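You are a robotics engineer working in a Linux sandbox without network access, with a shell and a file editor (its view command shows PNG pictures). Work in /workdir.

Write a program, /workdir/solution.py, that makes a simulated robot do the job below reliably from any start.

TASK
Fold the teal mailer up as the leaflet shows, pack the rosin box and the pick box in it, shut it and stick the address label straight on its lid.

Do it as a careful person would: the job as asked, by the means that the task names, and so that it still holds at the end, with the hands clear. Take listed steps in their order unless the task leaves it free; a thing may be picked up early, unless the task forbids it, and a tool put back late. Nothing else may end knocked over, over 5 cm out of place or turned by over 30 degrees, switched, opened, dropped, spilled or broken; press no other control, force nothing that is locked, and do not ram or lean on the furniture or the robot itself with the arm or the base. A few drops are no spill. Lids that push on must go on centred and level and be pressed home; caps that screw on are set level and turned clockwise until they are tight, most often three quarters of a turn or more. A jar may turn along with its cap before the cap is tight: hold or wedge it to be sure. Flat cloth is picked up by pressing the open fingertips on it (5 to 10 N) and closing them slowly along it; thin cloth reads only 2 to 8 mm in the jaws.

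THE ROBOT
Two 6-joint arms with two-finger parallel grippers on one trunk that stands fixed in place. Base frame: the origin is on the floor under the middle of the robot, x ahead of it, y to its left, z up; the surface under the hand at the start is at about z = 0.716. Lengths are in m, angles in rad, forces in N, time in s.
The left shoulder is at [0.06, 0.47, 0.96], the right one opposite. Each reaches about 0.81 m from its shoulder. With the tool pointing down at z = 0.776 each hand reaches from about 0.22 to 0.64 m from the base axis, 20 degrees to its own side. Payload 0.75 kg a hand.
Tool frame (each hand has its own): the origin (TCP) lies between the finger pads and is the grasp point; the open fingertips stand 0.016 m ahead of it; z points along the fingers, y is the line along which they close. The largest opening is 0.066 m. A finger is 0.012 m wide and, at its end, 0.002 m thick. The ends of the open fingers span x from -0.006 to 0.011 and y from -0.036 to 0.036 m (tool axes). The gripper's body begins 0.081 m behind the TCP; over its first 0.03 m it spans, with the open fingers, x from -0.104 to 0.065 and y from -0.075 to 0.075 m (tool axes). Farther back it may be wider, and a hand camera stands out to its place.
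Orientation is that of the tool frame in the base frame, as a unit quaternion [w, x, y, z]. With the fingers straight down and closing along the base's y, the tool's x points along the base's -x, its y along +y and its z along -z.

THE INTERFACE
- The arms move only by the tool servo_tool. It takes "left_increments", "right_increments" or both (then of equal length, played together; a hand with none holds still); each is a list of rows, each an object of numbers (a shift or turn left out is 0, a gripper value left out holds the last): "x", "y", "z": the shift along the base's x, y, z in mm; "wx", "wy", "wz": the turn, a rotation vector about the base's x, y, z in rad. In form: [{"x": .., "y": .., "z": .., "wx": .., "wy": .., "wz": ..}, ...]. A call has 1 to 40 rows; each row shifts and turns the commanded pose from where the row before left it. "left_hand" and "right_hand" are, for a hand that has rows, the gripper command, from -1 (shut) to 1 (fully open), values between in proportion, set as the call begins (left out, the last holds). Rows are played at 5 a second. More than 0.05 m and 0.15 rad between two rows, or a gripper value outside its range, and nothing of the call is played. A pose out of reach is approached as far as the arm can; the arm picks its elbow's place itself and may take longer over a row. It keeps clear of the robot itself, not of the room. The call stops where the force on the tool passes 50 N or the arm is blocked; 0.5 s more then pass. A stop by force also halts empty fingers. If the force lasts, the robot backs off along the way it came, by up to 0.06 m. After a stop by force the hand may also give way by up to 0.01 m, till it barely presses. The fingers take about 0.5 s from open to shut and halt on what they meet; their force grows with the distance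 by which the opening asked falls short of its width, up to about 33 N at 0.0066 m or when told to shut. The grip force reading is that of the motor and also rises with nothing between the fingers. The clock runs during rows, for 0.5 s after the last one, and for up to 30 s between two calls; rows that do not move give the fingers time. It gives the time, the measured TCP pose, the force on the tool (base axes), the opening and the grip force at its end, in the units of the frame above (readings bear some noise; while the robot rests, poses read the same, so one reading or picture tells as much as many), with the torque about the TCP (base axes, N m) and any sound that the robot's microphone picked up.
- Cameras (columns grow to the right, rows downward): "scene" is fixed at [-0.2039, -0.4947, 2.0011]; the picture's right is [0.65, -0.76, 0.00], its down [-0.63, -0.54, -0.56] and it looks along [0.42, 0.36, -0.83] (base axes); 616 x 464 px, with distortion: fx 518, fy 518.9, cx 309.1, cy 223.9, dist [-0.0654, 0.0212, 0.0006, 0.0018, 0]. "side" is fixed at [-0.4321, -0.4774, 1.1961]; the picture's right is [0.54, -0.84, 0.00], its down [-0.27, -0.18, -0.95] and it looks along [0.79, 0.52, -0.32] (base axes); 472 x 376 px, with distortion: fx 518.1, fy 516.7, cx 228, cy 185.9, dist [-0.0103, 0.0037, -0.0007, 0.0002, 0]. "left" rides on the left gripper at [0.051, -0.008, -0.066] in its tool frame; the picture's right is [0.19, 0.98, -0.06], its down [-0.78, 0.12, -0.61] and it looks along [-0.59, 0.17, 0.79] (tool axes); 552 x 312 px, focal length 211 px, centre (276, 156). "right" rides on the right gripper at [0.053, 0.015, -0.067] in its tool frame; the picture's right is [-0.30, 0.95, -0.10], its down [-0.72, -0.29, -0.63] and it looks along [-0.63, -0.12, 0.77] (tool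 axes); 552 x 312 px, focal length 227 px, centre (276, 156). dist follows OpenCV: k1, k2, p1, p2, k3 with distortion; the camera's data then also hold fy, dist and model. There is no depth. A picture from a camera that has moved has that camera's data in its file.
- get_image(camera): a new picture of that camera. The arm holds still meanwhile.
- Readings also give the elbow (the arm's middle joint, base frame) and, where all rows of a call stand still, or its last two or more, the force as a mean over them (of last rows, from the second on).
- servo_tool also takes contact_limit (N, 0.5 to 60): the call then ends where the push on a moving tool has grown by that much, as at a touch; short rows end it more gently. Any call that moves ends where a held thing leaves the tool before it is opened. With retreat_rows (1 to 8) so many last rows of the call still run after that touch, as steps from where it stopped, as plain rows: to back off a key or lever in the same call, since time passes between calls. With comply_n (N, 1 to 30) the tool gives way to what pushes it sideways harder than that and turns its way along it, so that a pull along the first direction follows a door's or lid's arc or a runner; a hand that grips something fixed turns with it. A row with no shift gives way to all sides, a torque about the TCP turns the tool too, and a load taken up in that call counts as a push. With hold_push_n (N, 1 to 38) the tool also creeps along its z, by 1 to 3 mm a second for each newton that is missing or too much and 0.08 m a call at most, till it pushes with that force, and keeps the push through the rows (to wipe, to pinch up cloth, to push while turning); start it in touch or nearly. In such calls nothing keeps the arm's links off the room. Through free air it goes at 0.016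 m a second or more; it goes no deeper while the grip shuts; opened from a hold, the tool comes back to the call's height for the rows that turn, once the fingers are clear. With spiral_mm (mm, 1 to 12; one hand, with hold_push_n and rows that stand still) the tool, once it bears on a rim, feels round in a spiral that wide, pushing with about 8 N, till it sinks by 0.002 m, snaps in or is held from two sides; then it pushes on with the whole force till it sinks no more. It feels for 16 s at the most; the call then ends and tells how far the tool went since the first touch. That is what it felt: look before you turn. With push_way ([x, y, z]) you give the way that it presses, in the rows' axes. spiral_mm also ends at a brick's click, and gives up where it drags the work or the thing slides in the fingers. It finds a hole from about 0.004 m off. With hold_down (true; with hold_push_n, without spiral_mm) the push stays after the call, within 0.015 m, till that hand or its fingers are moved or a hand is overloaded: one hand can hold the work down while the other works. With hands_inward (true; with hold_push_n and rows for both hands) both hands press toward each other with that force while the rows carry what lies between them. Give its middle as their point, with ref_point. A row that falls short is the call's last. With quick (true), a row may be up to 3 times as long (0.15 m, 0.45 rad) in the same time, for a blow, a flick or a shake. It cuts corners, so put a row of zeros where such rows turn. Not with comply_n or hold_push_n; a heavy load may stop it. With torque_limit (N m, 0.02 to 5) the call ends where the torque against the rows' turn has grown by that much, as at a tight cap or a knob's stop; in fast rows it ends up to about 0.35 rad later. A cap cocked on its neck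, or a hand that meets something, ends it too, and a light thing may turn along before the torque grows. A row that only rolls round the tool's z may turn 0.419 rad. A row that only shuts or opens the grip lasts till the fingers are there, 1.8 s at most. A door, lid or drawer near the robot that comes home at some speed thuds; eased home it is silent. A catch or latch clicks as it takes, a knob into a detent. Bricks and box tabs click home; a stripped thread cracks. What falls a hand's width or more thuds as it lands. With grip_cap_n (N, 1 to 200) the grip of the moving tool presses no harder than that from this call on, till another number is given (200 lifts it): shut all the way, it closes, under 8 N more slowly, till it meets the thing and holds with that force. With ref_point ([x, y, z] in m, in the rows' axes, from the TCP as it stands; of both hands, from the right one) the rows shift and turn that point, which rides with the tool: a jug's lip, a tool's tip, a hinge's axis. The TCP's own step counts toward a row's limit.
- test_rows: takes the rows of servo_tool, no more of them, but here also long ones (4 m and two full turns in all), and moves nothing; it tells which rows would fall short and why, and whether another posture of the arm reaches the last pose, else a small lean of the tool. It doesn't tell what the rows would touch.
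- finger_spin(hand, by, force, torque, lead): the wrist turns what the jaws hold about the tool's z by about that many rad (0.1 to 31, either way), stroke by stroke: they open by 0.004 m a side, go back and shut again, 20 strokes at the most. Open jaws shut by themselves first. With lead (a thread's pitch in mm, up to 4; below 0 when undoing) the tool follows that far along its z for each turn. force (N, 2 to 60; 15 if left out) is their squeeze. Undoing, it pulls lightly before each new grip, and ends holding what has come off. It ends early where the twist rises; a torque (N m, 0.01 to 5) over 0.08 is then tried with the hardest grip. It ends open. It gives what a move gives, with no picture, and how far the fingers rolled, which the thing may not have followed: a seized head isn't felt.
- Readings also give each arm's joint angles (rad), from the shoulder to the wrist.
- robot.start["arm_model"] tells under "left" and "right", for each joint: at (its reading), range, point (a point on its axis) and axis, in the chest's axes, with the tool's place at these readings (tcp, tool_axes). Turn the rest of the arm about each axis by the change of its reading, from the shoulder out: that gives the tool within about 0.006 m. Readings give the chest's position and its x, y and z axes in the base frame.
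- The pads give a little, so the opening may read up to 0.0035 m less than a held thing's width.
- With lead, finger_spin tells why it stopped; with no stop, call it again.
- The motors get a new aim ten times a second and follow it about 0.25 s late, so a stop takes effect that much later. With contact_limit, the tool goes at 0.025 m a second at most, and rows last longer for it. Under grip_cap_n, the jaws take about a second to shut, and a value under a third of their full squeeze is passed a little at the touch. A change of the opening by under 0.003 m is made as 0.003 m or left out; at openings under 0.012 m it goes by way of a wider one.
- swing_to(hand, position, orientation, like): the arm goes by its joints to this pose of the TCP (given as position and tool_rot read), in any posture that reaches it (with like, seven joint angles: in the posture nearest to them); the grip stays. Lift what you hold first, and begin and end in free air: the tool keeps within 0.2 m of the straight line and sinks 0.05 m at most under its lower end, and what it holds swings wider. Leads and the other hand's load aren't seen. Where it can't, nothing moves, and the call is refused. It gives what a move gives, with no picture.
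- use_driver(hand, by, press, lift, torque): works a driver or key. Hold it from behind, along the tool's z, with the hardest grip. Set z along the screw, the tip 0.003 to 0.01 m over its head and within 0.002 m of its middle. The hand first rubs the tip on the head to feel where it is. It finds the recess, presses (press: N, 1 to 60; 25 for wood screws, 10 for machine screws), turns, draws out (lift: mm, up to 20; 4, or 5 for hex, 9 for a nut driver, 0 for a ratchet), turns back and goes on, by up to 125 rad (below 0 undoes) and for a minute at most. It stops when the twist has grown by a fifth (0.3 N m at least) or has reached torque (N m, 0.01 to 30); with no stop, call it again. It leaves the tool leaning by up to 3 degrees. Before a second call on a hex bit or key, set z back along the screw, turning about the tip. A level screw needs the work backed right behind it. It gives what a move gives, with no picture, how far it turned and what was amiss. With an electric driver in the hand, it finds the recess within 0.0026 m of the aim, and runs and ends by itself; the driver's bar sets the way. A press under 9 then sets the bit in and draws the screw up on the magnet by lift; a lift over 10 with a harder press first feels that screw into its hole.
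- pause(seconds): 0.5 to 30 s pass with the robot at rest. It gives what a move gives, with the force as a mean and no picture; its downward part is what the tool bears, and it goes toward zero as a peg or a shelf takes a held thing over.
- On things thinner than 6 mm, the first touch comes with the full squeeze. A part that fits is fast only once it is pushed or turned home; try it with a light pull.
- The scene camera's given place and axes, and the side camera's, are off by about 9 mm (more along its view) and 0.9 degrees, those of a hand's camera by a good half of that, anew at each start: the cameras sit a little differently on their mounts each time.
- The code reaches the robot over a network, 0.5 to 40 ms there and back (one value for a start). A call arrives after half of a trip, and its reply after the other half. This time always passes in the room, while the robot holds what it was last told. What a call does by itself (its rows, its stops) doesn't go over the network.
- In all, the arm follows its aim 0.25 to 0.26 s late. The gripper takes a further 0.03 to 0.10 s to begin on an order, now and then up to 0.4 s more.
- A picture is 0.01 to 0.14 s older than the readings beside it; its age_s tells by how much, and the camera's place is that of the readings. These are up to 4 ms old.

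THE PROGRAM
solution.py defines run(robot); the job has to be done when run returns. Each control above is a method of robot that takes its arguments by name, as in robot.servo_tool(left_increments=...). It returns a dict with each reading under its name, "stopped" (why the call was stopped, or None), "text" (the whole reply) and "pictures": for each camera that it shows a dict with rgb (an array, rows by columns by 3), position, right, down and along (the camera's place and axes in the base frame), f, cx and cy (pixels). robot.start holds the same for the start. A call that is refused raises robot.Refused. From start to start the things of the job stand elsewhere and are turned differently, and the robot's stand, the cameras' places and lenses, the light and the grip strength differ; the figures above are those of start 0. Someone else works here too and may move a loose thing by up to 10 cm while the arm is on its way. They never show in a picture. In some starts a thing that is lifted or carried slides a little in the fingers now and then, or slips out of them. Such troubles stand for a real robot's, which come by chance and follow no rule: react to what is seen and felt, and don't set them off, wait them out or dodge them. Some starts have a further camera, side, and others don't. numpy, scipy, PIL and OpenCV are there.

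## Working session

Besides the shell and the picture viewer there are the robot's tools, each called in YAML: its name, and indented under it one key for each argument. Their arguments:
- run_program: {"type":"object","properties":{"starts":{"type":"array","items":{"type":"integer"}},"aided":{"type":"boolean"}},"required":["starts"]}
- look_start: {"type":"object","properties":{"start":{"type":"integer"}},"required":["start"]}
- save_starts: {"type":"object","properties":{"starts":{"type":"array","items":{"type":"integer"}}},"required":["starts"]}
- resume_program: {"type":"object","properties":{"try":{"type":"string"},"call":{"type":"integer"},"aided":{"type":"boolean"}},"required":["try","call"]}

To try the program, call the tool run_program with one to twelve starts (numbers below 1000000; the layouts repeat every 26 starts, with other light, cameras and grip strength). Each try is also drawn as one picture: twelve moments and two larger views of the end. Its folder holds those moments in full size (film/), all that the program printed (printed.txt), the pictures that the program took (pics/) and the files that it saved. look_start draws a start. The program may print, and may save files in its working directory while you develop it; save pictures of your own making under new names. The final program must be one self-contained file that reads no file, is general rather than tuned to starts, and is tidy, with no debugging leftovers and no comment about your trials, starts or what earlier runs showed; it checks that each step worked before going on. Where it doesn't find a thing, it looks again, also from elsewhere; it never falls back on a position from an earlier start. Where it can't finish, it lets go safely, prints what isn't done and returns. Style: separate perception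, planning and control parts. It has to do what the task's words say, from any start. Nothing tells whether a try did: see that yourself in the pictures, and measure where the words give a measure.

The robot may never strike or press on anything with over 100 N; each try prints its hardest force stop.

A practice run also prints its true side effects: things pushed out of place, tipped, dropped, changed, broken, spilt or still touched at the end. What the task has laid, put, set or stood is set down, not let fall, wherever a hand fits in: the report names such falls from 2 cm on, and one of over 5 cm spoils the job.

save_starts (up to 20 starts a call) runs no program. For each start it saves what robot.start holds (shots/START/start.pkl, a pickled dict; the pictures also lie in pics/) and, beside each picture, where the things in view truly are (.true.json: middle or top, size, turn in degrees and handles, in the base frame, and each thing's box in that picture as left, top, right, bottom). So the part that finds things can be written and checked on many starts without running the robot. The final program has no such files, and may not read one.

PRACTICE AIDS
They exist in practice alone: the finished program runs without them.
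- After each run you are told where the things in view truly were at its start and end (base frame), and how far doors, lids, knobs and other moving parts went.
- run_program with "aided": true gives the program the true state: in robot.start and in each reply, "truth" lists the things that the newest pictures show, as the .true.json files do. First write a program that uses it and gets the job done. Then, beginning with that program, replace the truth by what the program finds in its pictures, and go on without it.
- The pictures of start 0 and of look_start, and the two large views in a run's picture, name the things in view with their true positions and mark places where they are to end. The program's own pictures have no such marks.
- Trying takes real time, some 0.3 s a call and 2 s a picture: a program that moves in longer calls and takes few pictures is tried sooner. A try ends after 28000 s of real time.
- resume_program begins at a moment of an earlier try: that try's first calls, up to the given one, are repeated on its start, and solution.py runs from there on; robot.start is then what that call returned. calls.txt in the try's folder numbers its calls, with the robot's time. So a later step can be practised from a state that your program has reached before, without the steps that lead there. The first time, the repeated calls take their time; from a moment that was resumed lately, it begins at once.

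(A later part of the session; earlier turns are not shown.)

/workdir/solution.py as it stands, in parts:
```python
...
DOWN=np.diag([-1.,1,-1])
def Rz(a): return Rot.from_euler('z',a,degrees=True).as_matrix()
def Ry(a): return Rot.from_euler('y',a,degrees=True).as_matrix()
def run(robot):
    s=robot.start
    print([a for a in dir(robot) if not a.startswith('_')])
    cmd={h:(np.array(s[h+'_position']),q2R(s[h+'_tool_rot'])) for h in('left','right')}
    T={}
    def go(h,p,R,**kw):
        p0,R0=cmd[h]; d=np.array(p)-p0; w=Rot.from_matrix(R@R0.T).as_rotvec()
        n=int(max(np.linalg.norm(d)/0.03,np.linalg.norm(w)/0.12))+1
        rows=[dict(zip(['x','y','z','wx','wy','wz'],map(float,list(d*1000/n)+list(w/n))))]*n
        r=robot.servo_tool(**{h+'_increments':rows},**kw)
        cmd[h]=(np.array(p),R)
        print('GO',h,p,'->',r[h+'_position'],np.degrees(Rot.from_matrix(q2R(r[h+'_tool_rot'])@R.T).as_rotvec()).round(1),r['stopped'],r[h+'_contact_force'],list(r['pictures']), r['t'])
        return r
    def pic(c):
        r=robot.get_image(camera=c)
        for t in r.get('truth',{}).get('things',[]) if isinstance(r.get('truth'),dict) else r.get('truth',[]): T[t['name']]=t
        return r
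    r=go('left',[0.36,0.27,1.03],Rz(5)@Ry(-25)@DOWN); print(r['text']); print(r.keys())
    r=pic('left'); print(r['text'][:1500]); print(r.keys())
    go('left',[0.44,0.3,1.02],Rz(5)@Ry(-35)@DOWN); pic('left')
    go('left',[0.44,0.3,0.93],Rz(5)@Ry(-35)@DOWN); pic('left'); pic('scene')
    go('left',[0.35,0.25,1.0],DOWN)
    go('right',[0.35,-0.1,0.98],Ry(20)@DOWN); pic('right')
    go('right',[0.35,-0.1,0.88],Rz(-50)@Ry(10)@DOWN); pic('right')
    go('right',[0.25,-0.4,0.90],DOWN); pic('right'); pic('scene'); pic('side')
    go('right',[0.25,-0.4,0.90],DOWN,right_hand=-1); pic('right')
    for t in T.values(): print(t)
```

run_program:
  starts: [0]
  aided: true

```text
start 0: the program ran to its end; ended at 14 s after 18 calls; force stops 0; side effects: none; picture: runs/003_start0/film.png
truly, at the start (base frame, m): teal mailer middle [0.327, -0.073, 0.718], turned -140.0 degrees; rosin box middle [0.394, 0.195, 0.727], turned -141.0 degrees; teal mailer inside top [0.33, -0.076, 0.719], turned -140.0 degrees; pick box middle [0.488, 0.203, 0.726], turned -116.0 degrees; address label middle [0.288, -0.418, 0.791], turned -102.0 degrees; teal mailer back wall middle [0.382, -0.139, 0.718], turned to -0.0 degrees (shut 90.0, open 0.0); teal mailer lid middle [0.435, -0.204, 0.718], turned to -0.0 degrees (shut 90.0, open 0.0); teal mailer right back ear middle [0.293, -0.21, 0.718], turned to 0.0 degrees (shut 90.0, open 0.0); teal mailer right lid wing middle [0.354, -0.271, 0.718], turned to 0.0 degrees (shut 90.0, open 0.0); teal mailer left back ear middle [0.468, -0.065, 0.718], turned to 0.0 degrees (shut 90.0, open 0.0); teal mailer left lid wing middle [0.516, -0.137, 0.718], turned to 0.0 degrees (shut 90.0, open 0.0); teal mailer tuck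 flap middle [0.486, -0.265, 0.718], turned to -0.0 degrees (shut 90.0, open 0.0); teal mailer right outer wall middle [0.231, -0.153, 0.718], turned to -0.0 degrees (shut 90.0, open 0.0); teal mailer left front ear middle [0.361, 0.064, 0.718], turned to -0.0 degrees (shut 90.0, open 0.0); teal mailer right wall top middle [0.204, -0.175, 0.718], turned to 0.0 degrees (shut 90.0, open 0.0); teal mailer left outer wall middle [0.424, 0.007, 0.718], turned to -0.0 degrees (shut 90.0, open 0.0)
truly, at the end (base frame, m): teal mailer middle [0.327, -0.073, 0.718], turned -140.0 degrees; rosin box middle [0.394, 0.195, 0.727], turned -141.0 degrees; teal mailer inside top [0.33, -0.076, 0.719], turned -140.0 degrees; pick box middle [0.488, 0.203, 0.726], turned -116.0 degrees; address label middle [0.288, -0.418, 0.791], turned -102.0 degrees; label feeder middle [0.328, -0.427, 0.754], turned -102.0 degrees; teal mailer right lid wing middle [0.354, -0.271, 0.718], turned to 0.0 degrees (shut 90.0, open 0.0); teal mailer right back ear middle [0.293, -0.21, 0.718], turned to 0.0 degrees (shut 90.0, open 0.0); teal mailer right inner wall middle [0.177, -0.197, 0.718], turned to 0.0 degrees (shut 90.0, open 0.0); teal mailer right wall top middle [0.204, -0.175, 0.718], turned to 0.0 degrees (shut 90.0, open 0.0); teal mailer right outer wall middle [0.231, -0.153, 0.718], turned to -0.0 degrees (shut 90.0, open 0.0); teal mailer lid middle [0.435, -0.204, 0.718], turned to -0.0 degrees (shut 90.0, open 0.0); teal mailer tuck flap middle [0.486, -0.265, 0.718], turned to -0.0 degrees (shut 90.0, open 0.0); teal mailer left front ear middle [0.361, 0.064, 0.718], turned to -0.0 degrees (shut 90.0, open 0.0); teal mailer back wall middle [0.382, -0.139, 0.718], turned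 to -0.0 degrees (shut 90.0, open 0.0); teal mailer left inner wall middle [0.477, 0.051, 0.718], turned to 0.0 degrees (shut 90.0, open 0.0)
truly, parts that move: teal mailer back wall turns from 90 (shut) to 0 (open) degrees: -0 at the start, -0 to -0 on the way, -0 at the end; teal mailer lid turns from 90 (shut) to 0 (open) degrees: -0 at the start, -0 to -0 on the way, -0 at the end; teal mailer right back ear turns from 90 (shut) to 0 (open) degrees: 0 at the start, 0 to 0 on the way, 0 at the end; teal mailer right lid wing turns from 90 (shut) to 0 (open) degrees: 0 at the start, 0 to 0 on the way, 0 at the end; teal mailer left back ear turns from 90 (shut) to 0 (open) degrees: 0 at the start, 0 to 0 on the way, 0 at the end; teal mailer left lid wing turns from 90 (shut) to 0 (open) degrees: 0 at the start, 0 to 0 on the way, 0 at the end; teal mailer tuck flap turns from 90 (shut) to 0 (open) degrees: -0 at the start, -0 to -0 on the way, -0 at the end; teal mailer right outer wall turns from 90 (shut) to 0 (open) degrees: -0 at the start, -0 to -0 on the way, -0 at the end
 -0.082, 0.718], 'now': 0.0, 'shut_open': [90.0, 0.0]}
{'name': 'teal mailer left lid wing', 'centre': [0.516, -0.137, 0.718], 'handles': [[0.541, -0.13, 0.718]], 'moves': 'turns', 'axis': [0.64, -0.77, 0.0], 'pivot': [0.497, -0.15, 0.718], 'now': 0.0, 'shut_open': [90.0, 0.0]}
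{'name': 'teal mailer tuck flap', 'centre': [0.486, -0.265, 0.718], 'handles': [[0.499, -0.281, 0.718]], 'moves': 'turns', 'axis': [-0.77, -0.64, 0.0], 'pivot': [0.468, -0.244, 0.718], 'now': -0.0, 'shut_open': [90.0, 0.0]}
{'name': 'teal mailer right outer wall', 'centre': [0.231, -0.153, 0.718], 'moves': 'turns', 'axis': [-0.64, 0.77, 0.0], 'pivot': [0.255, -0.132, 0.718], 'now': -0.0, 'shut_open': [90.0, 0.0]}
{'name': 'teal mailer right wall top', 'centre': [0.204, -0.175, 0.718], 'moves': 'turns', 'axis': [-0.64, 0.77, 0.0], 'pivot': [0.207, -0.172, 0.718], 'now': 0.0, 'shut_open': [90.0, 0.0]}
{'name': 'teal mailer left outer wall', 'centre': [0.424, 0.007, 0.718], 'moves': 'turns', 'axis': [0.64, -0.77, 0.0], 'pivot': [0.399, -0.014, 0.718], 'now': -0.0, 'shut_open': [90.0, 0.0]}
{'name': 'teal mailer front wall', 'centre': [0.273, -0.007, 0.718], 'moves': 'turns', 'axis': [0.77, 0.64, 0.0], 'pivot': [0.293, -0.031, 0.718], 'now': 0.0, 'shut_open': [90.0, 0.0]}
{'name': 'teal mailer left front ear', 'centre': [0.361, 0.064, 0.718], 'handles': [[0.378, 0.073, 0.718]], 'moves': 'turns', 'axis': [0.64, -0.77, 0.0], 'pivot': [0.342, 0.051, 0.718], 'now': -0.0, 'shut_open': [90.0, 0.0]}
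{'name': 'teal mailer left wall top', 'centre': [0.45, 0.029, 0.718], 'moves': 'turns', 'axis': [0.64, -0.77, 0.0], 'pivot': [0.448, 0.027, 0.718], 'now': 0.0, 'shut_open': [90.0, 0.0]}
{'name': 'teal mailer right front ear', 'centre': [0.186, -0.081, 0.718], 'handles': [[0.174, -0.095, 0.718]], 'moves': 'turns', 'axis': [-0.64, 0.77, 0.0], 'pivot': [0.203, -0.064, 0.718], 'now': -0.0, 'shut_open': [90.0, 0.0]}
{'name': 'label feeder', 'centre': [0.328, -0.427, 0.754], 'size': [0.12, 0.118, 0.075], 'yaw': -102.0, 'tilt': 0, 'foot_top_z': [0.716, 0.791]}
{'name': 'teal mailer right inner wall', 'centre': [0.177, -0.197, 0.718], 'handles': [[0.16, -0.211, 0.718]], 'moves': 'turns', 'axis': [-0.64, 0.77, 0.0], 'pivot': [0.201, -0.177, 0.718], 'now': 0.0, 'shut_open': [90.0, 0.0]}
{'name': 'teal mailer left inner wall', 'centre': [0.477, 0.051, 0.718], 'handles': [[0.495, 0.066, 0.718]], 'moves': 'turns', 'axis': [0.64, -0.77, 0.0], 'pivot': [0.453, 0.031, 0.718], 'now': 0.0, 'shut_open': [90.0, 0.0]}
```

```bash
cd /workdir; ls runs/003_start0 runs/003_start0/pics runs/003_start0/film; cut -c1-700 runs/003_start0/printed.txt | grep -v "^{'name'"; cat runs/003_start0/calls.txt | cut -c1-200
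```

```text
runs/003_start0:
calls.txt
film
film.png
pics
printed.txt
solution.py

runs/003_start0/film:
00_0s.png
01_0s.png
02_4s.png
03_4s.png
04_4s.png
05_10s.png
06_10s.png
07_12s.png
08_12s.png
09_12s.png
10_14s.png
11_14s.png

runs/003_start0/pics:
000_left.json
000_left.png
000_right.json
000_right.png
000_scene.json
000_scene.png
000_side.json
000_side.png
002_left.json
002_left.png
004_left.json
004_left.png
006_left.json
006_left.png
007_scene.json
007_scene.png
010_right.json
010_right.png
013_right.json
013_right.png
015_right.json
015_right.png
016_scene.json
016_scene.png
017_side.json
017_side.png
019_right.json
019_right.png
['Refused', 'start']
GO left [0.36, 0.27, 1.03] -> [0.3587, 0.2671, 1.0324] [ 0.   0.7 -0.4] None [2.3, -3.6, 0.7] [] 2.0
t: 2.0
left_position: [0.3587, 0.2671, 1.0324]
left_tool_rot: [0.21, -0.039, 0.977, 0.009]
left_contact_force: [2.3, -3.6, 0.7]
left_moment: [0.04, 0.13, 0.04]
left_width: 0.066
left_finger_force: 0.1
left_joint angles: [0.768, -0.176, 0.0, 1.918, -0.347, 1.134, 0.951]
left_elbow: [0.064, 0.466, 1.2659]
right_position: [0.382, -0.1705, 0.986]
right_tool_rot: [-0.004, -0.001, 1.0, -0.004]
right_contact_force: [2.5, 1.8, 0.8]
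right_moment: [-0.11, 0.13, -0.01]
right_width: 0.066
right_finger_force: 0.1
right_joint angles: [0.749, 0.298, 0.0, 1.417, 0.0, 1.438, 0.747]
right_elbow: [0.1661, -0.3711, 1.2289]
left joints allow a turn about the tool's z of: [4.014, -2.094]
chest position: [-0.0, -0.0001, 0.9602]
chest axes: [[1.0, 0.0, 0.0], [0.0, 1.0, 0.0], [0.0, 0.0, 1.0]]
dict_keys(['stopped', 'text', 't', 'left_position', 'left_tool_rot', 'left_contact_force', 'left_moment', 'left_width', 'left_finger_force', 'left_joint angles', 'left_elbow', 'right_position', 'right_tool_rot', 'right_contact_force', 'right_moment', 'right_width', 'right_finger_force', 'right_joint angles', 'right_elbow', "left joints allow a turn about the tool's z of", 'chest position', 'chest axes', 'truth', 'pictures'])
taken
dict_keys(['stopped', 'text', 'taken', 'truth', 'pictures'])
GO left [0.44, 0.3, 1.02] -> [0.4338, 0.2966, 1.028] [-0.9 -0.2 -0.5] None [0.9, -0.8, 2.4] [] 3.2
GO left [0.44, 0.3, 0.93] -> [0.4374, 0.2992, 0.9401] [-0.9 -0.7 -0.4] None [0.4, -0.7, 2.4] [] 4.3
GO left [0.35, 0.25, 1.0] -> [0.3479, 0.2558, 1.0054] [-0.7 -0.5  0.2] None [-4.2, 3.2, -1.9] [] 6.2
GO right [0.35, -0.1, 0.98] -> [0.3509, -0.1039, 0.9812] [-0.3 -0.8 -0.3] None [-5.4, -5.9, -2.5] [] 7.3
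GO right [0.35, -0.1, 0.88] -> [0.349, -0.1042, 0.8687] [-2.1  0.6  0.1] None [5.1, 4.9, -0.5] [] 9.6
GO right [0.25, -0.4, 0.9] -> [0.2481, -0.3972, 0.9056] [ 0.3 -0.2 -0.1] None [3.8, 1.9, -0.7] [] 12.3
GO right [0.25, -0.4, 0.9] -> [0.2473, -0.3997, 0.9057] [0.2 0.  0. ] None [2.3, 1.0, -1.5] [] 13.6
1 2.0 s servo_tool
2 2.0 s get_image
3 3.2 s servo_tool
4 3.2 s get_image
5 4.3 s servo_tool
6 4.4 s get_image
7 4.4 s get_image
8 6.2 s servo_tool
9 7.3 s servo_tool
10 7.4 s get_image
11 9.6 s servo_tool
12 9.6 s get_image
13 12.3 s servo_tool
14 12.4 s get_image
15 12.4 s get_image
16 12.5 s get_image
17 13.6 s servo_tool
18 13.7 s get_image
```

View /workdir/runs/003_start0/film.png

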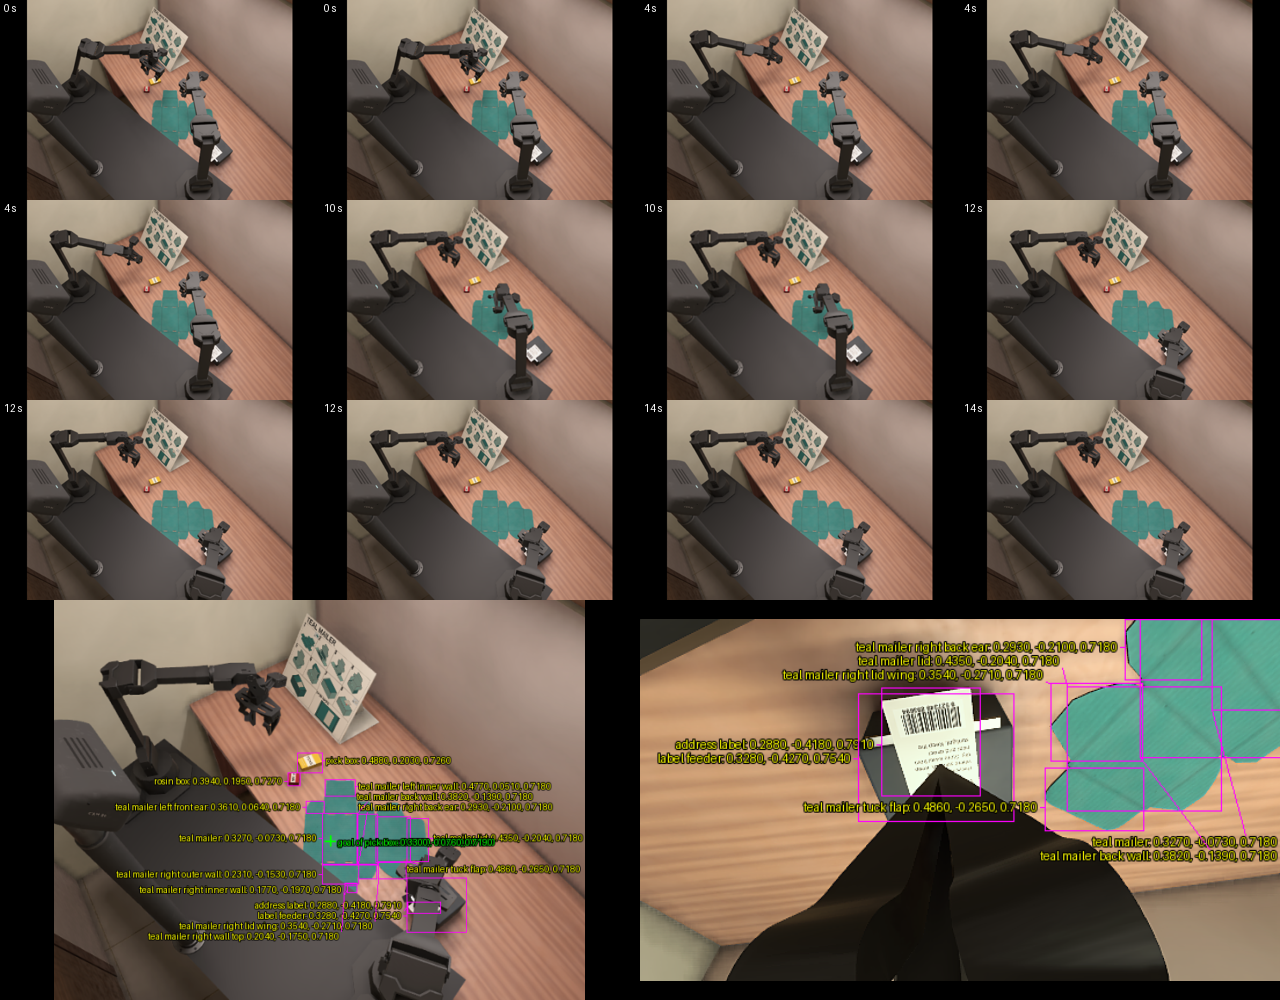

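```bash
cd /workdir; cat > dev/mont.py <<'E'
import sys,cv2,numpy as np,glob
# usage: mont.py out cols scale [rot] files...
def mont(out,cols,scale,files,rot=False):
    ims=[]
    for f in files:
        im=cv2.imread(f) if isinstance(f,str) else f
        if rot: im=im[::-1,::-1].copy()
        im=cv2.resize(im,None,fx=scale,fy=scale,interpolation=cv2.INTER_CUBIC if scale>1 else cv2.INTER_AREA)
        if isinstance(f,str): cv2.putText(im,f.split('/')[-1][:-4],(3,14),0,0.5,(0,255,255),1)
        ims.append(im)
    H=max(i.shape[0] for i in ims);W=max(i.shape[1] for i in ims)
    rows=(len(ims)+cols-1)//cols
    o=np.zeros((rows*H,cols*W,3),np.uint8)
    for k,i in enumerate(ims): o[k//cols*H:k//cols*H+i.shape[0],k%cols*W:k%cols*W+i.shape[1]]=i
    cv2.imwrite(out,o)
if __name__=='__main__':
    a=sys.argv[1:]; rot=a[3]=='rot'
    mont(a[0],int(a[1]),float(a[2]),a[4:] if rot else a[3:],rot)
E
P=runs/003_start0/pics; python3 dev/mont.py v/a.png 2 1.7 rot $P/002_left.png $P/004_left.png $P/006_left.png $P/010_right.png $P/013_right.png $P/015_right.png
```

```text
(no output)
```

View /workdir/v/a.png

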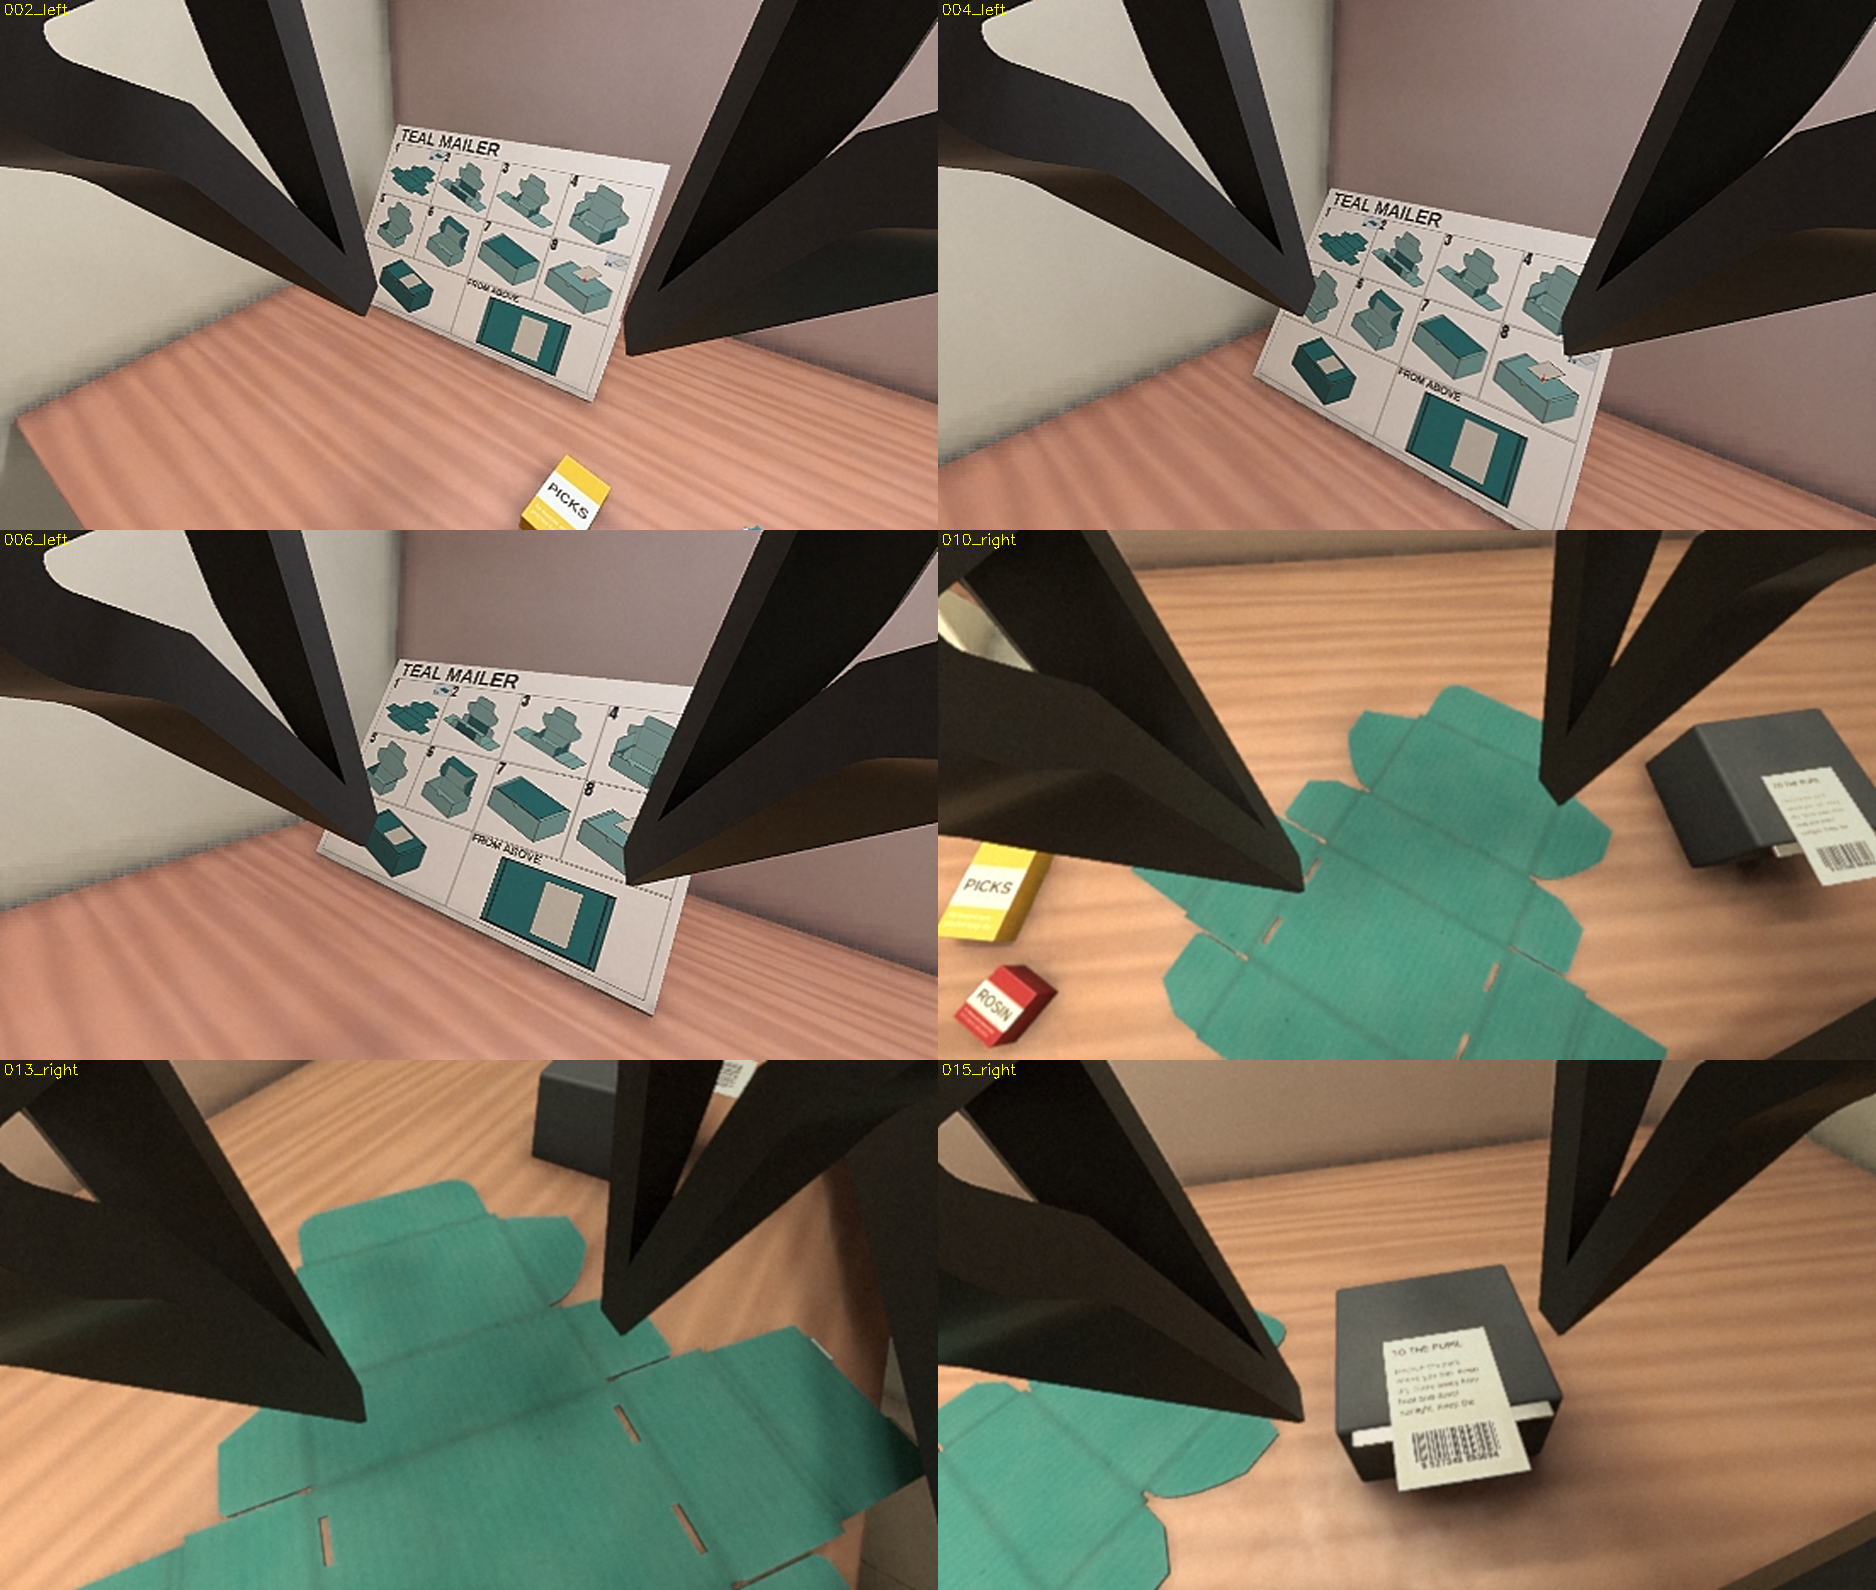

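```bash
cd /workdir; cat > dev/cam.py <<'E'
import json,numpy as np,cv2
def load(f):
    f=f.replace('.png','')
    c={k:(np.array(v) if isinstance(v,list) else v) for k,v in json.load(open(f+'.json')).items()}
    c['rgb']=cv2.imread(f+'.png')[:,:,::-1].copy()
    return c
def ray(c,u,v):
    if 'dist' in c:
        K=np.array([[c['f'],0,c['cx']],[0,c['fy'],c['cy']],[0,0,1]])
        x,y=cv2.undistortPoints(np.array([[[u,v]]],float),K,np.array(c['dist'],float))[0,0]
    else: x,y=(u-c['cx'])/c['f'],(v-c['cy'])/c['f']
    d=c['right']*x+c['down']*y+c['along']; return d/np.linalg.norm(d)
def onz(c,u,v,z):
    d=ray(c,u,v); return c['position']+d*(z-c['position'][2])/d[2]
E
python3 - <<'E'
import sys; sys.path.insert(0,'dev')
from cam import *
c=load('runs/003_start0/pics/006_left')
f=lambda u,v:(551-u/1.7,311-v/1.7)
a=onz(c,*f(318,322),.716);b=onz(c,*f(655,485),.716);print(a,b,np.linalg.norm(a-b))
d=ray(c,*f(402,130)); e=(b-a)/np.linalg.norm(b-a); t=(a-c['position'])@e/(d@e); print(c['position']+t*d)
E
```

```text
[0.75220275 0.59737705 0.716     ] [0.62442405 0.17861423 0.716     ] 0.4378238124101437
[0.90969544 0.5493207  0.98801727]
```

```bash
cd /workdir; python3 - <<'E'
s=open('solution.py').read()
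i=s.index("    r=go('left',[0.36,0.27")
s=s[:i]+'''    go('left',[0.5,0.38,1.02],Rz(-15)@Ry(-45)@DOWN); pic('left')
    go('left',[0.58,0.38,0.97],Rz(-20)@Ry(-65)@DOWN); pic('left'); pic('scene')
    go('left',[0.63,0.40,0.95],Rz(-20)@Ry(-75)@DOWN); pic('left')
    go('left',[0.61,0.28,0.95],Rz(-20)@Ry(-75)@DOWN); pic('left')
    go('left',[0.61,0.28,0.87],Rz(-20)@Ry(-75)@DOWN); pic('left')
    go('left',[0.63,0.40,0.87],Rz(-20)@Ry(-75)@DOWN); pic('left'); pic('scene')
'''
open('solution.py','w').write(s)
E
```

```text
(no output)
```

run_program:
  starts: [0]
  aided: true

```text
start 0: the program ran to its end; ended at 10 s after 14 calls; force stops 0; side effects: none; picture: runs/004_start0/film.png
truly, at the start (base frame, m): teal mailer middle [0.327, -0.073, 0.718], turned -140.0 degrees; rosin box middle [0.394, 0.195, 0.727], turned -141.0 degrees; teal mailer inside top [0.33, -0.076, 0.719], turned -140.0 degrees; pick box middle [0.488, 0.203, 0.726], turned -116.0 degrees; address label middle [0.288, -0.418, 0.791], turned -102.0 degrees; teal mailer back wall middle [0.382, -0.139, 0.718], turned to -0.0 degrees (shut 90.0, open 0.0); teal mailer lid middle [0.435, -0.204, 0.718], turned to -0.0 degrees (shut 90.0, open 0.0); teal mailer right back ear middle [0.293, -0.21, 0.718], turned to 0.0 degrees (shut 90.0, open 0.0); teal mailer right lid wing middle [0.354, -0.271, 0.718], turned to 0.0 degrees (shut 90.0, open 0.0); teal mailer left back ear middle [0.468, -0.065, 0.718], turned to 0.0 degrees (shut 90.0, open 0.0); teal mailer left lid wing middle [0.516, -0.137, 0.718], turned to 0.0 degrees (shut 90.0, open 0.0); teal mailer tuck flap middle [0.486, -0.265, 0.718], turned to -0.0 degrees (shut 90.0, open 0.0); teal mailer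 right outer wall middle [0.231, -0.153, 0.718], turned to -0.0 degrees (shut 90.0, open 0.0); teal mailer left front ear middle [0.361, 0.064, 0.718], turned to -0.0 degrees (shut 90.0, open 0.0); teal mailer right wall top middle [0.204, -0.175, 0.718], turned to 0.0 degrees (shut 90.0, open 0.0); teal mailer left outer wall middle [0.424, 0.007, 0.718], turned to -0.0 degrees (shut 90.0, open 0.0)
truly, at the end (base frame, m): teal mailer middle [0.327, -0.073, 0.718], turned -140.0 degrees; rosin box middle [0.394, 0.195, 0.727], turned -141.0 degrees; teal mailer inside top [0.33, -0.076, 0.719], turned -140.0 degrees; pick box middle [0.488, 0.203, 0.726], turned -116.0 degrees; address label middle [0.288, -0.418, 0.791], turned -102.0 degrees; mailer leaflet middle [0.768, 0.359, 0.849], turned -104.0 degrees; teal mailer back wall middle [0.382, -0.139, 0.718], turned to -0.0 degrees (shut 90.0, open 0.0); teal mailer lid middle [0.435, -0.204, 0.718], turned to -0.0 degrees (shut 90.0, open 0.0); teal mailer right back ear middle [0.293, -0.21, 0.718], turned to 0.0 degrees (shut 90.0, open 0.0); teal mailer right lid wing middle [0.354, -0.271, 0.718], turned to 0.0 degrees (shut 90.0, open 0.0); teal mailer left back ear middle [0.468, -0.065, 0.718], turned to 0.0 degrees (shut 90.0, open 0.0); teal mailer left lid wing middle [0.516, -0.137, 0.718], turned to 0.0 degrees (shut 90.0, open 0.0); teal mailer tuck flap middle [0.486, -0.265, 0.718], turned to -0.0 degrees (shut 90.0, open 0.0); teal mailer right outer wall middle [0.231, -0.153, 0.718], turned to -0.0 degrees (shut 90.0, open 0.0); teal mailer right wall top middle [0.204, -0.175, 0.718], turned to 0.0 degrees (shut 90.0, open 0.0); teal mailer left outer wall middle [0.424, 0.007, 0.718],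 turned to -0.0 degrees (shut 90.0, open 0.0)
truly, parts that move: teal mailer back wall turns from 90 (shut) to 0 (open) degrees: -0 at the start, -0 to -0 on the way, -0 at the end; teal mailer lid turns from 90 (shut) to 0 (open) degrees: -0 at the start, -0 to -0 on the way, -0 at the end; teal mailer right back ear turns from 90 (shut) to 0 (open) degrees: 0 at the start, 0 to 0 on the way, 0 at the end; teal mailer right lid wing turns from 90 (shut) to 0 (open) degrees: 0 at the start, 0 to 0 on the way, 0 at the end; teal mailer left back ear turns from 90 (shut) to 0 (open) degrees: 0 at the start, 0 to 0 on the way, 0 at the end; teal mailer left lid wing turns from 90 (shut) to 0 (open) degrees: 0 at the start, 0 to 0 on the way, 0 at the end; teal mailer tuck flap turns from 90 (shut) to 0 (open) degrees: -0 at the start, -0 to -0 on the way, -0 at the end; teal mailer right outer wall turns from 90 (shut) to 0 (open) degrees: -0 at the start, -0 to -0 on the way, -0 at the end
['Refused', 'start']
GO left [0.5, 0.38, 1.02] -> [0.5029, 0.3787, 1.0198] [-0.6  1.4 -1.1] None [3.8, -1.3, 0.2] [] 3.1
GO left [0.58, 0.38, 0.97] -> [0.5731, 0.3773, 0.971] [ 0.2  0.9 -1.1] None [-4.1, 0.2, 0.6] [] 4.7
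GO left [0.63, 0.4, 0.95] -> [0.623, 0.3964, 0.9502] [-0.2  1.3 -1. ] None [-4.7, 0.3, 1.5] [] 5.7
GO left [0.61, 0.28, 0.95] -> [0.6064, 0.2839, 0.9515] [-0.1  0.4 -1.2] None [-3.2, 1.2, 0.8] [] 7.3
GO left [0.61, 0.28, 0.87] -> [0.6064, 0.2812, 0.8731] [-1.4  1.2 -0.8] None [-1.5, 1.1, 2.2] [] 8.5
GO left [0.63, 0.4, 0.87] -> [0.6246, 0.3981, 0.8706] [-0.3  0.8 -1. ] None [-5.3, -0.8, 2.0] [] 10.1
```

```bash
cd /workdir; P=$(ls -d runs/* | tail -1)/pics; python3 dev/mont.py v/a.png 2 1.7 rot $(ls $P/*left.png | tail -6)
```

```text
(no output)
```

View /workdir/v/a.png

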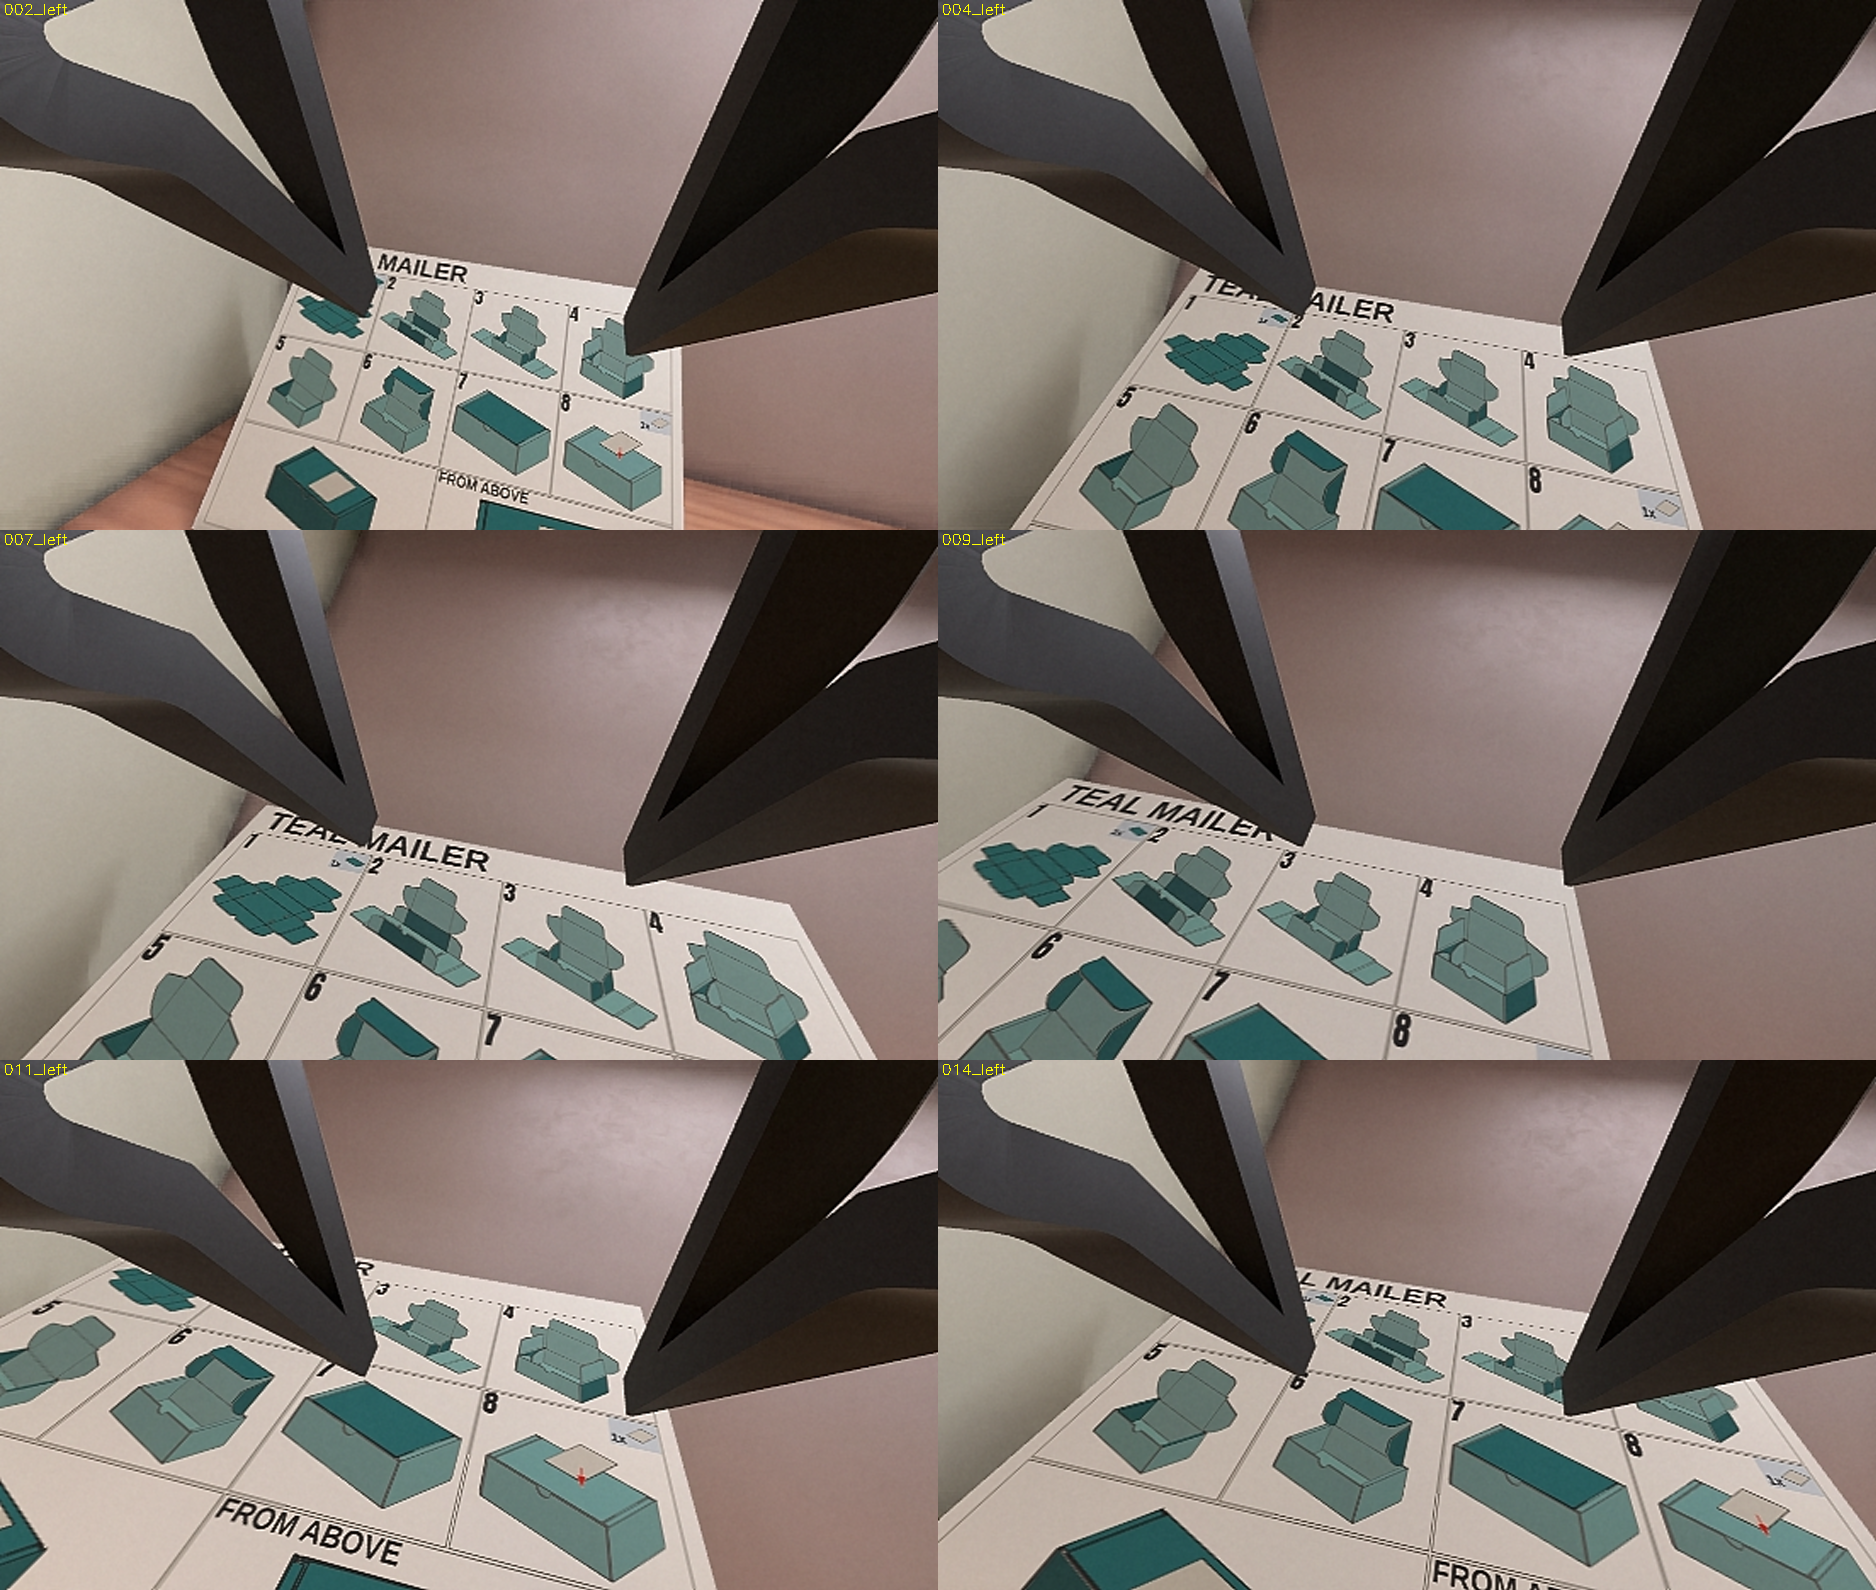

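```bash
cd /workdir; cat > dev/geo.py <<'E'
import json,glob,numpy as np,collections
A=collections.defaultdict(lambda:collections.defaultdict(list))
for s in range(26):
    T={}
    for f in glob.glob(f'shots/{s}/pics/*.true.json'):
        for t in json.load(open(f))['things']: T[t['name']]=t
    m=T['teal mailer']; c=np.array(m['centre'])
    far=T.get('teal mailer tuck flap') or T['teal mailer lid']
    d=np.array(far['centre'])-c; a=np.arctan2(d[1],d[0])-np.pi/2
    R=np.array([[np.cos(a),np.sin(a),0],[-np.sin(a),np.cos(a),0],[0,0,1]])
    A['base']['th'].append([m['foot_top_z'][1]-m['foot_top_z'][0],m['centre'][2]-m['foot_top_z'][0],T['address label']['centre'][2]-m['foot_top_z'][0]])
    for n,t in T.items():
        if 'teal' in n:
            for k in('centre','pivot','handles','top'):
                if k in t: A[n][k].append(R@(np.array(t[k]).ravel()-c))
    if 'label feeder' in T:
        l,f=T['address label'],T['label feeder']; a=np.radians(f['yaw'])
        R=np.array([[np.cos(a),np.sin(a),0],[-np.sin(a),np.cos(a),0],[0,0,1]])
        print(s,f['size'],(R@(np.array(l['centre'])-f['centre'])*1000).round(1),l['yaw']-f['yaw'])
for n in sorted(A):
    print(n,{k:(np.mean(v,0)*1000).round(2).tolist() for k,v in A[n].items()},len(list(A[n].values())[0]),(np.std(list(A[n].values())[0],0)*1000).round(1))
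E
python3 dev/geo.py
python3 - <<'E'
import sys; sys.path.insert(0,'dev')
from cam import *
import glob
outs=[]
for s in range(26):
    T={}
    for f in glob.glob(f'shots/{s}/pics/*.true.json'):
        for t in json.load(open(f))['things']: T[t['name']]=t
    c=load(f'shots/{s}/pics/000_scene'); c2=load(f'shots/{s}/pics/000_side')
    print(s,c['position'],c['rgb'].shape[:2],c['f'],c2['position'],c2['f'])
E
```

```text
0 [-0.2039 -0.4947  2.0011] (464, 616) 518.0 [-0.4321 -0.4774  1.1961] 518.1
1 [-0.4672 -0.5379  2.3315] (464, 616) 562.3 [-0.2314 -0.6371  1.2905] 452.5
2 [-0.6025 -0.5441  1.6176] (464, 616) 585.1 [0.4931 0.1524 1.8572] 273.2
3 [-0.3447 -0.6173  1.2891] (464, 616) 514.5 [ 0.5177 -0.2091  1.8907] 325.5
4 [ 0.5207 -0.5151  1.7162] (464, 616) 422.2 [0.0545 0.0346 1.893 ] 335.0
5 [-0.2159 -0.6795  1.3935] (464, 616) 561.3 [0.0783 0.0443 1.8932] 323.2
6 [ 0.2264 -0.8211  1.475 ] (464, 616) 431.2 [-0.2443  0.6073  1.5272] 349.0
7 [-0.25   -0.6534  1.8623] (464, 616) 562.3 [-0.0211  0.1831  1.8273] 340.0
8 [ 0.5596 -0.7451  1.3777] (464, 616) 512.6 [0.0229 0.2842 1.8535] 341.6
9 [ 0.7048 -0.6305  1.4387] (464, 616) 447.0 [-0.0382 -0.1076  1.8326] 362.4
10 [-0.242  -0.6482  1.2333] (464, 616) 526.0 [ 0.4933 -0.0366  1.8633] 366.7
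11 [ 0.1345 -0.4951  1.7329] (464, 616) 375.6 [-0.1795  0.1082  2.1816] 475.5
12 [-0.1397 -0.2556  1.7242] (464, 616) 500.3 [0.5101 0.0527 1.8902] 369.5
13 [ 0.6378 -0.598   1.4508] (464, 616) 467.4 [-0.1053 -0.6784  1.2616] 427.7
14 [-0.3323 -0.3463  1.4876] (464, 616) 523.9 [0.0155 0.1722 1.8478] 359.5
15 [-0.0361 -0.4728  1.6418] (464, 616) 523.3 [-0.2006  0.0189  2.1917] 514.4
16 [ 0.6554 -0.6635  1.3898] (464, 616) 499.1 [-0.3004 -0.5246  1.4553] 498.7
17 [-0.2948  0.6106  1.5333] (464, 616) 398.2 [-0.1181 -0.6751  1.2801] 513.0
18 [ 0.0087 -0.4764  1.6601] (464, 616) 408.0 [0.1628 0.2857 1.8578] 416.2
19 [-0.1893 -0.1738  1.6651] (464, 616) 546.7 [0.03   0.4026 1.8514] 318.8
20 [-0.0814 -0.4662  1.6172] (464, 616) 516.5 [-0.0499  0.2912  1.8178] 345.8
21 [-0.2535 -0.4978  1.3707] (464, 616) 562.7 [0.0836 0.2125 1.8567] 330.7
22 [ 0.5436 -0.5715  1.5522] (464, 616) 436.8 [0.0623 0.3505 1.8063] 369.5
23 [-0.0276  0.8728  1.3694] (464, 616) 444.2 [0.1214 0.0853 1.8416] 405.6
24 [0.4771 0.6486 1.6913] (464, 616) 356.2 [-0.2534 -0.6046  1.3045] 433.3
25 [-0.1219  0.0043  1.4923] (464, 616) 342.1 [ 0.1573 -0.0346  1.8539] 395.4Traceback (most recent call last):
  File "/workdir/dev/geo.py", line 8, in <module>
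    far=T.get('teal mailer tuck flap') or T['teal mailer lid']
                                          ~^^^^^^^^^^^^^^^^^^^
KeyError: 'teal mailer lid'
```

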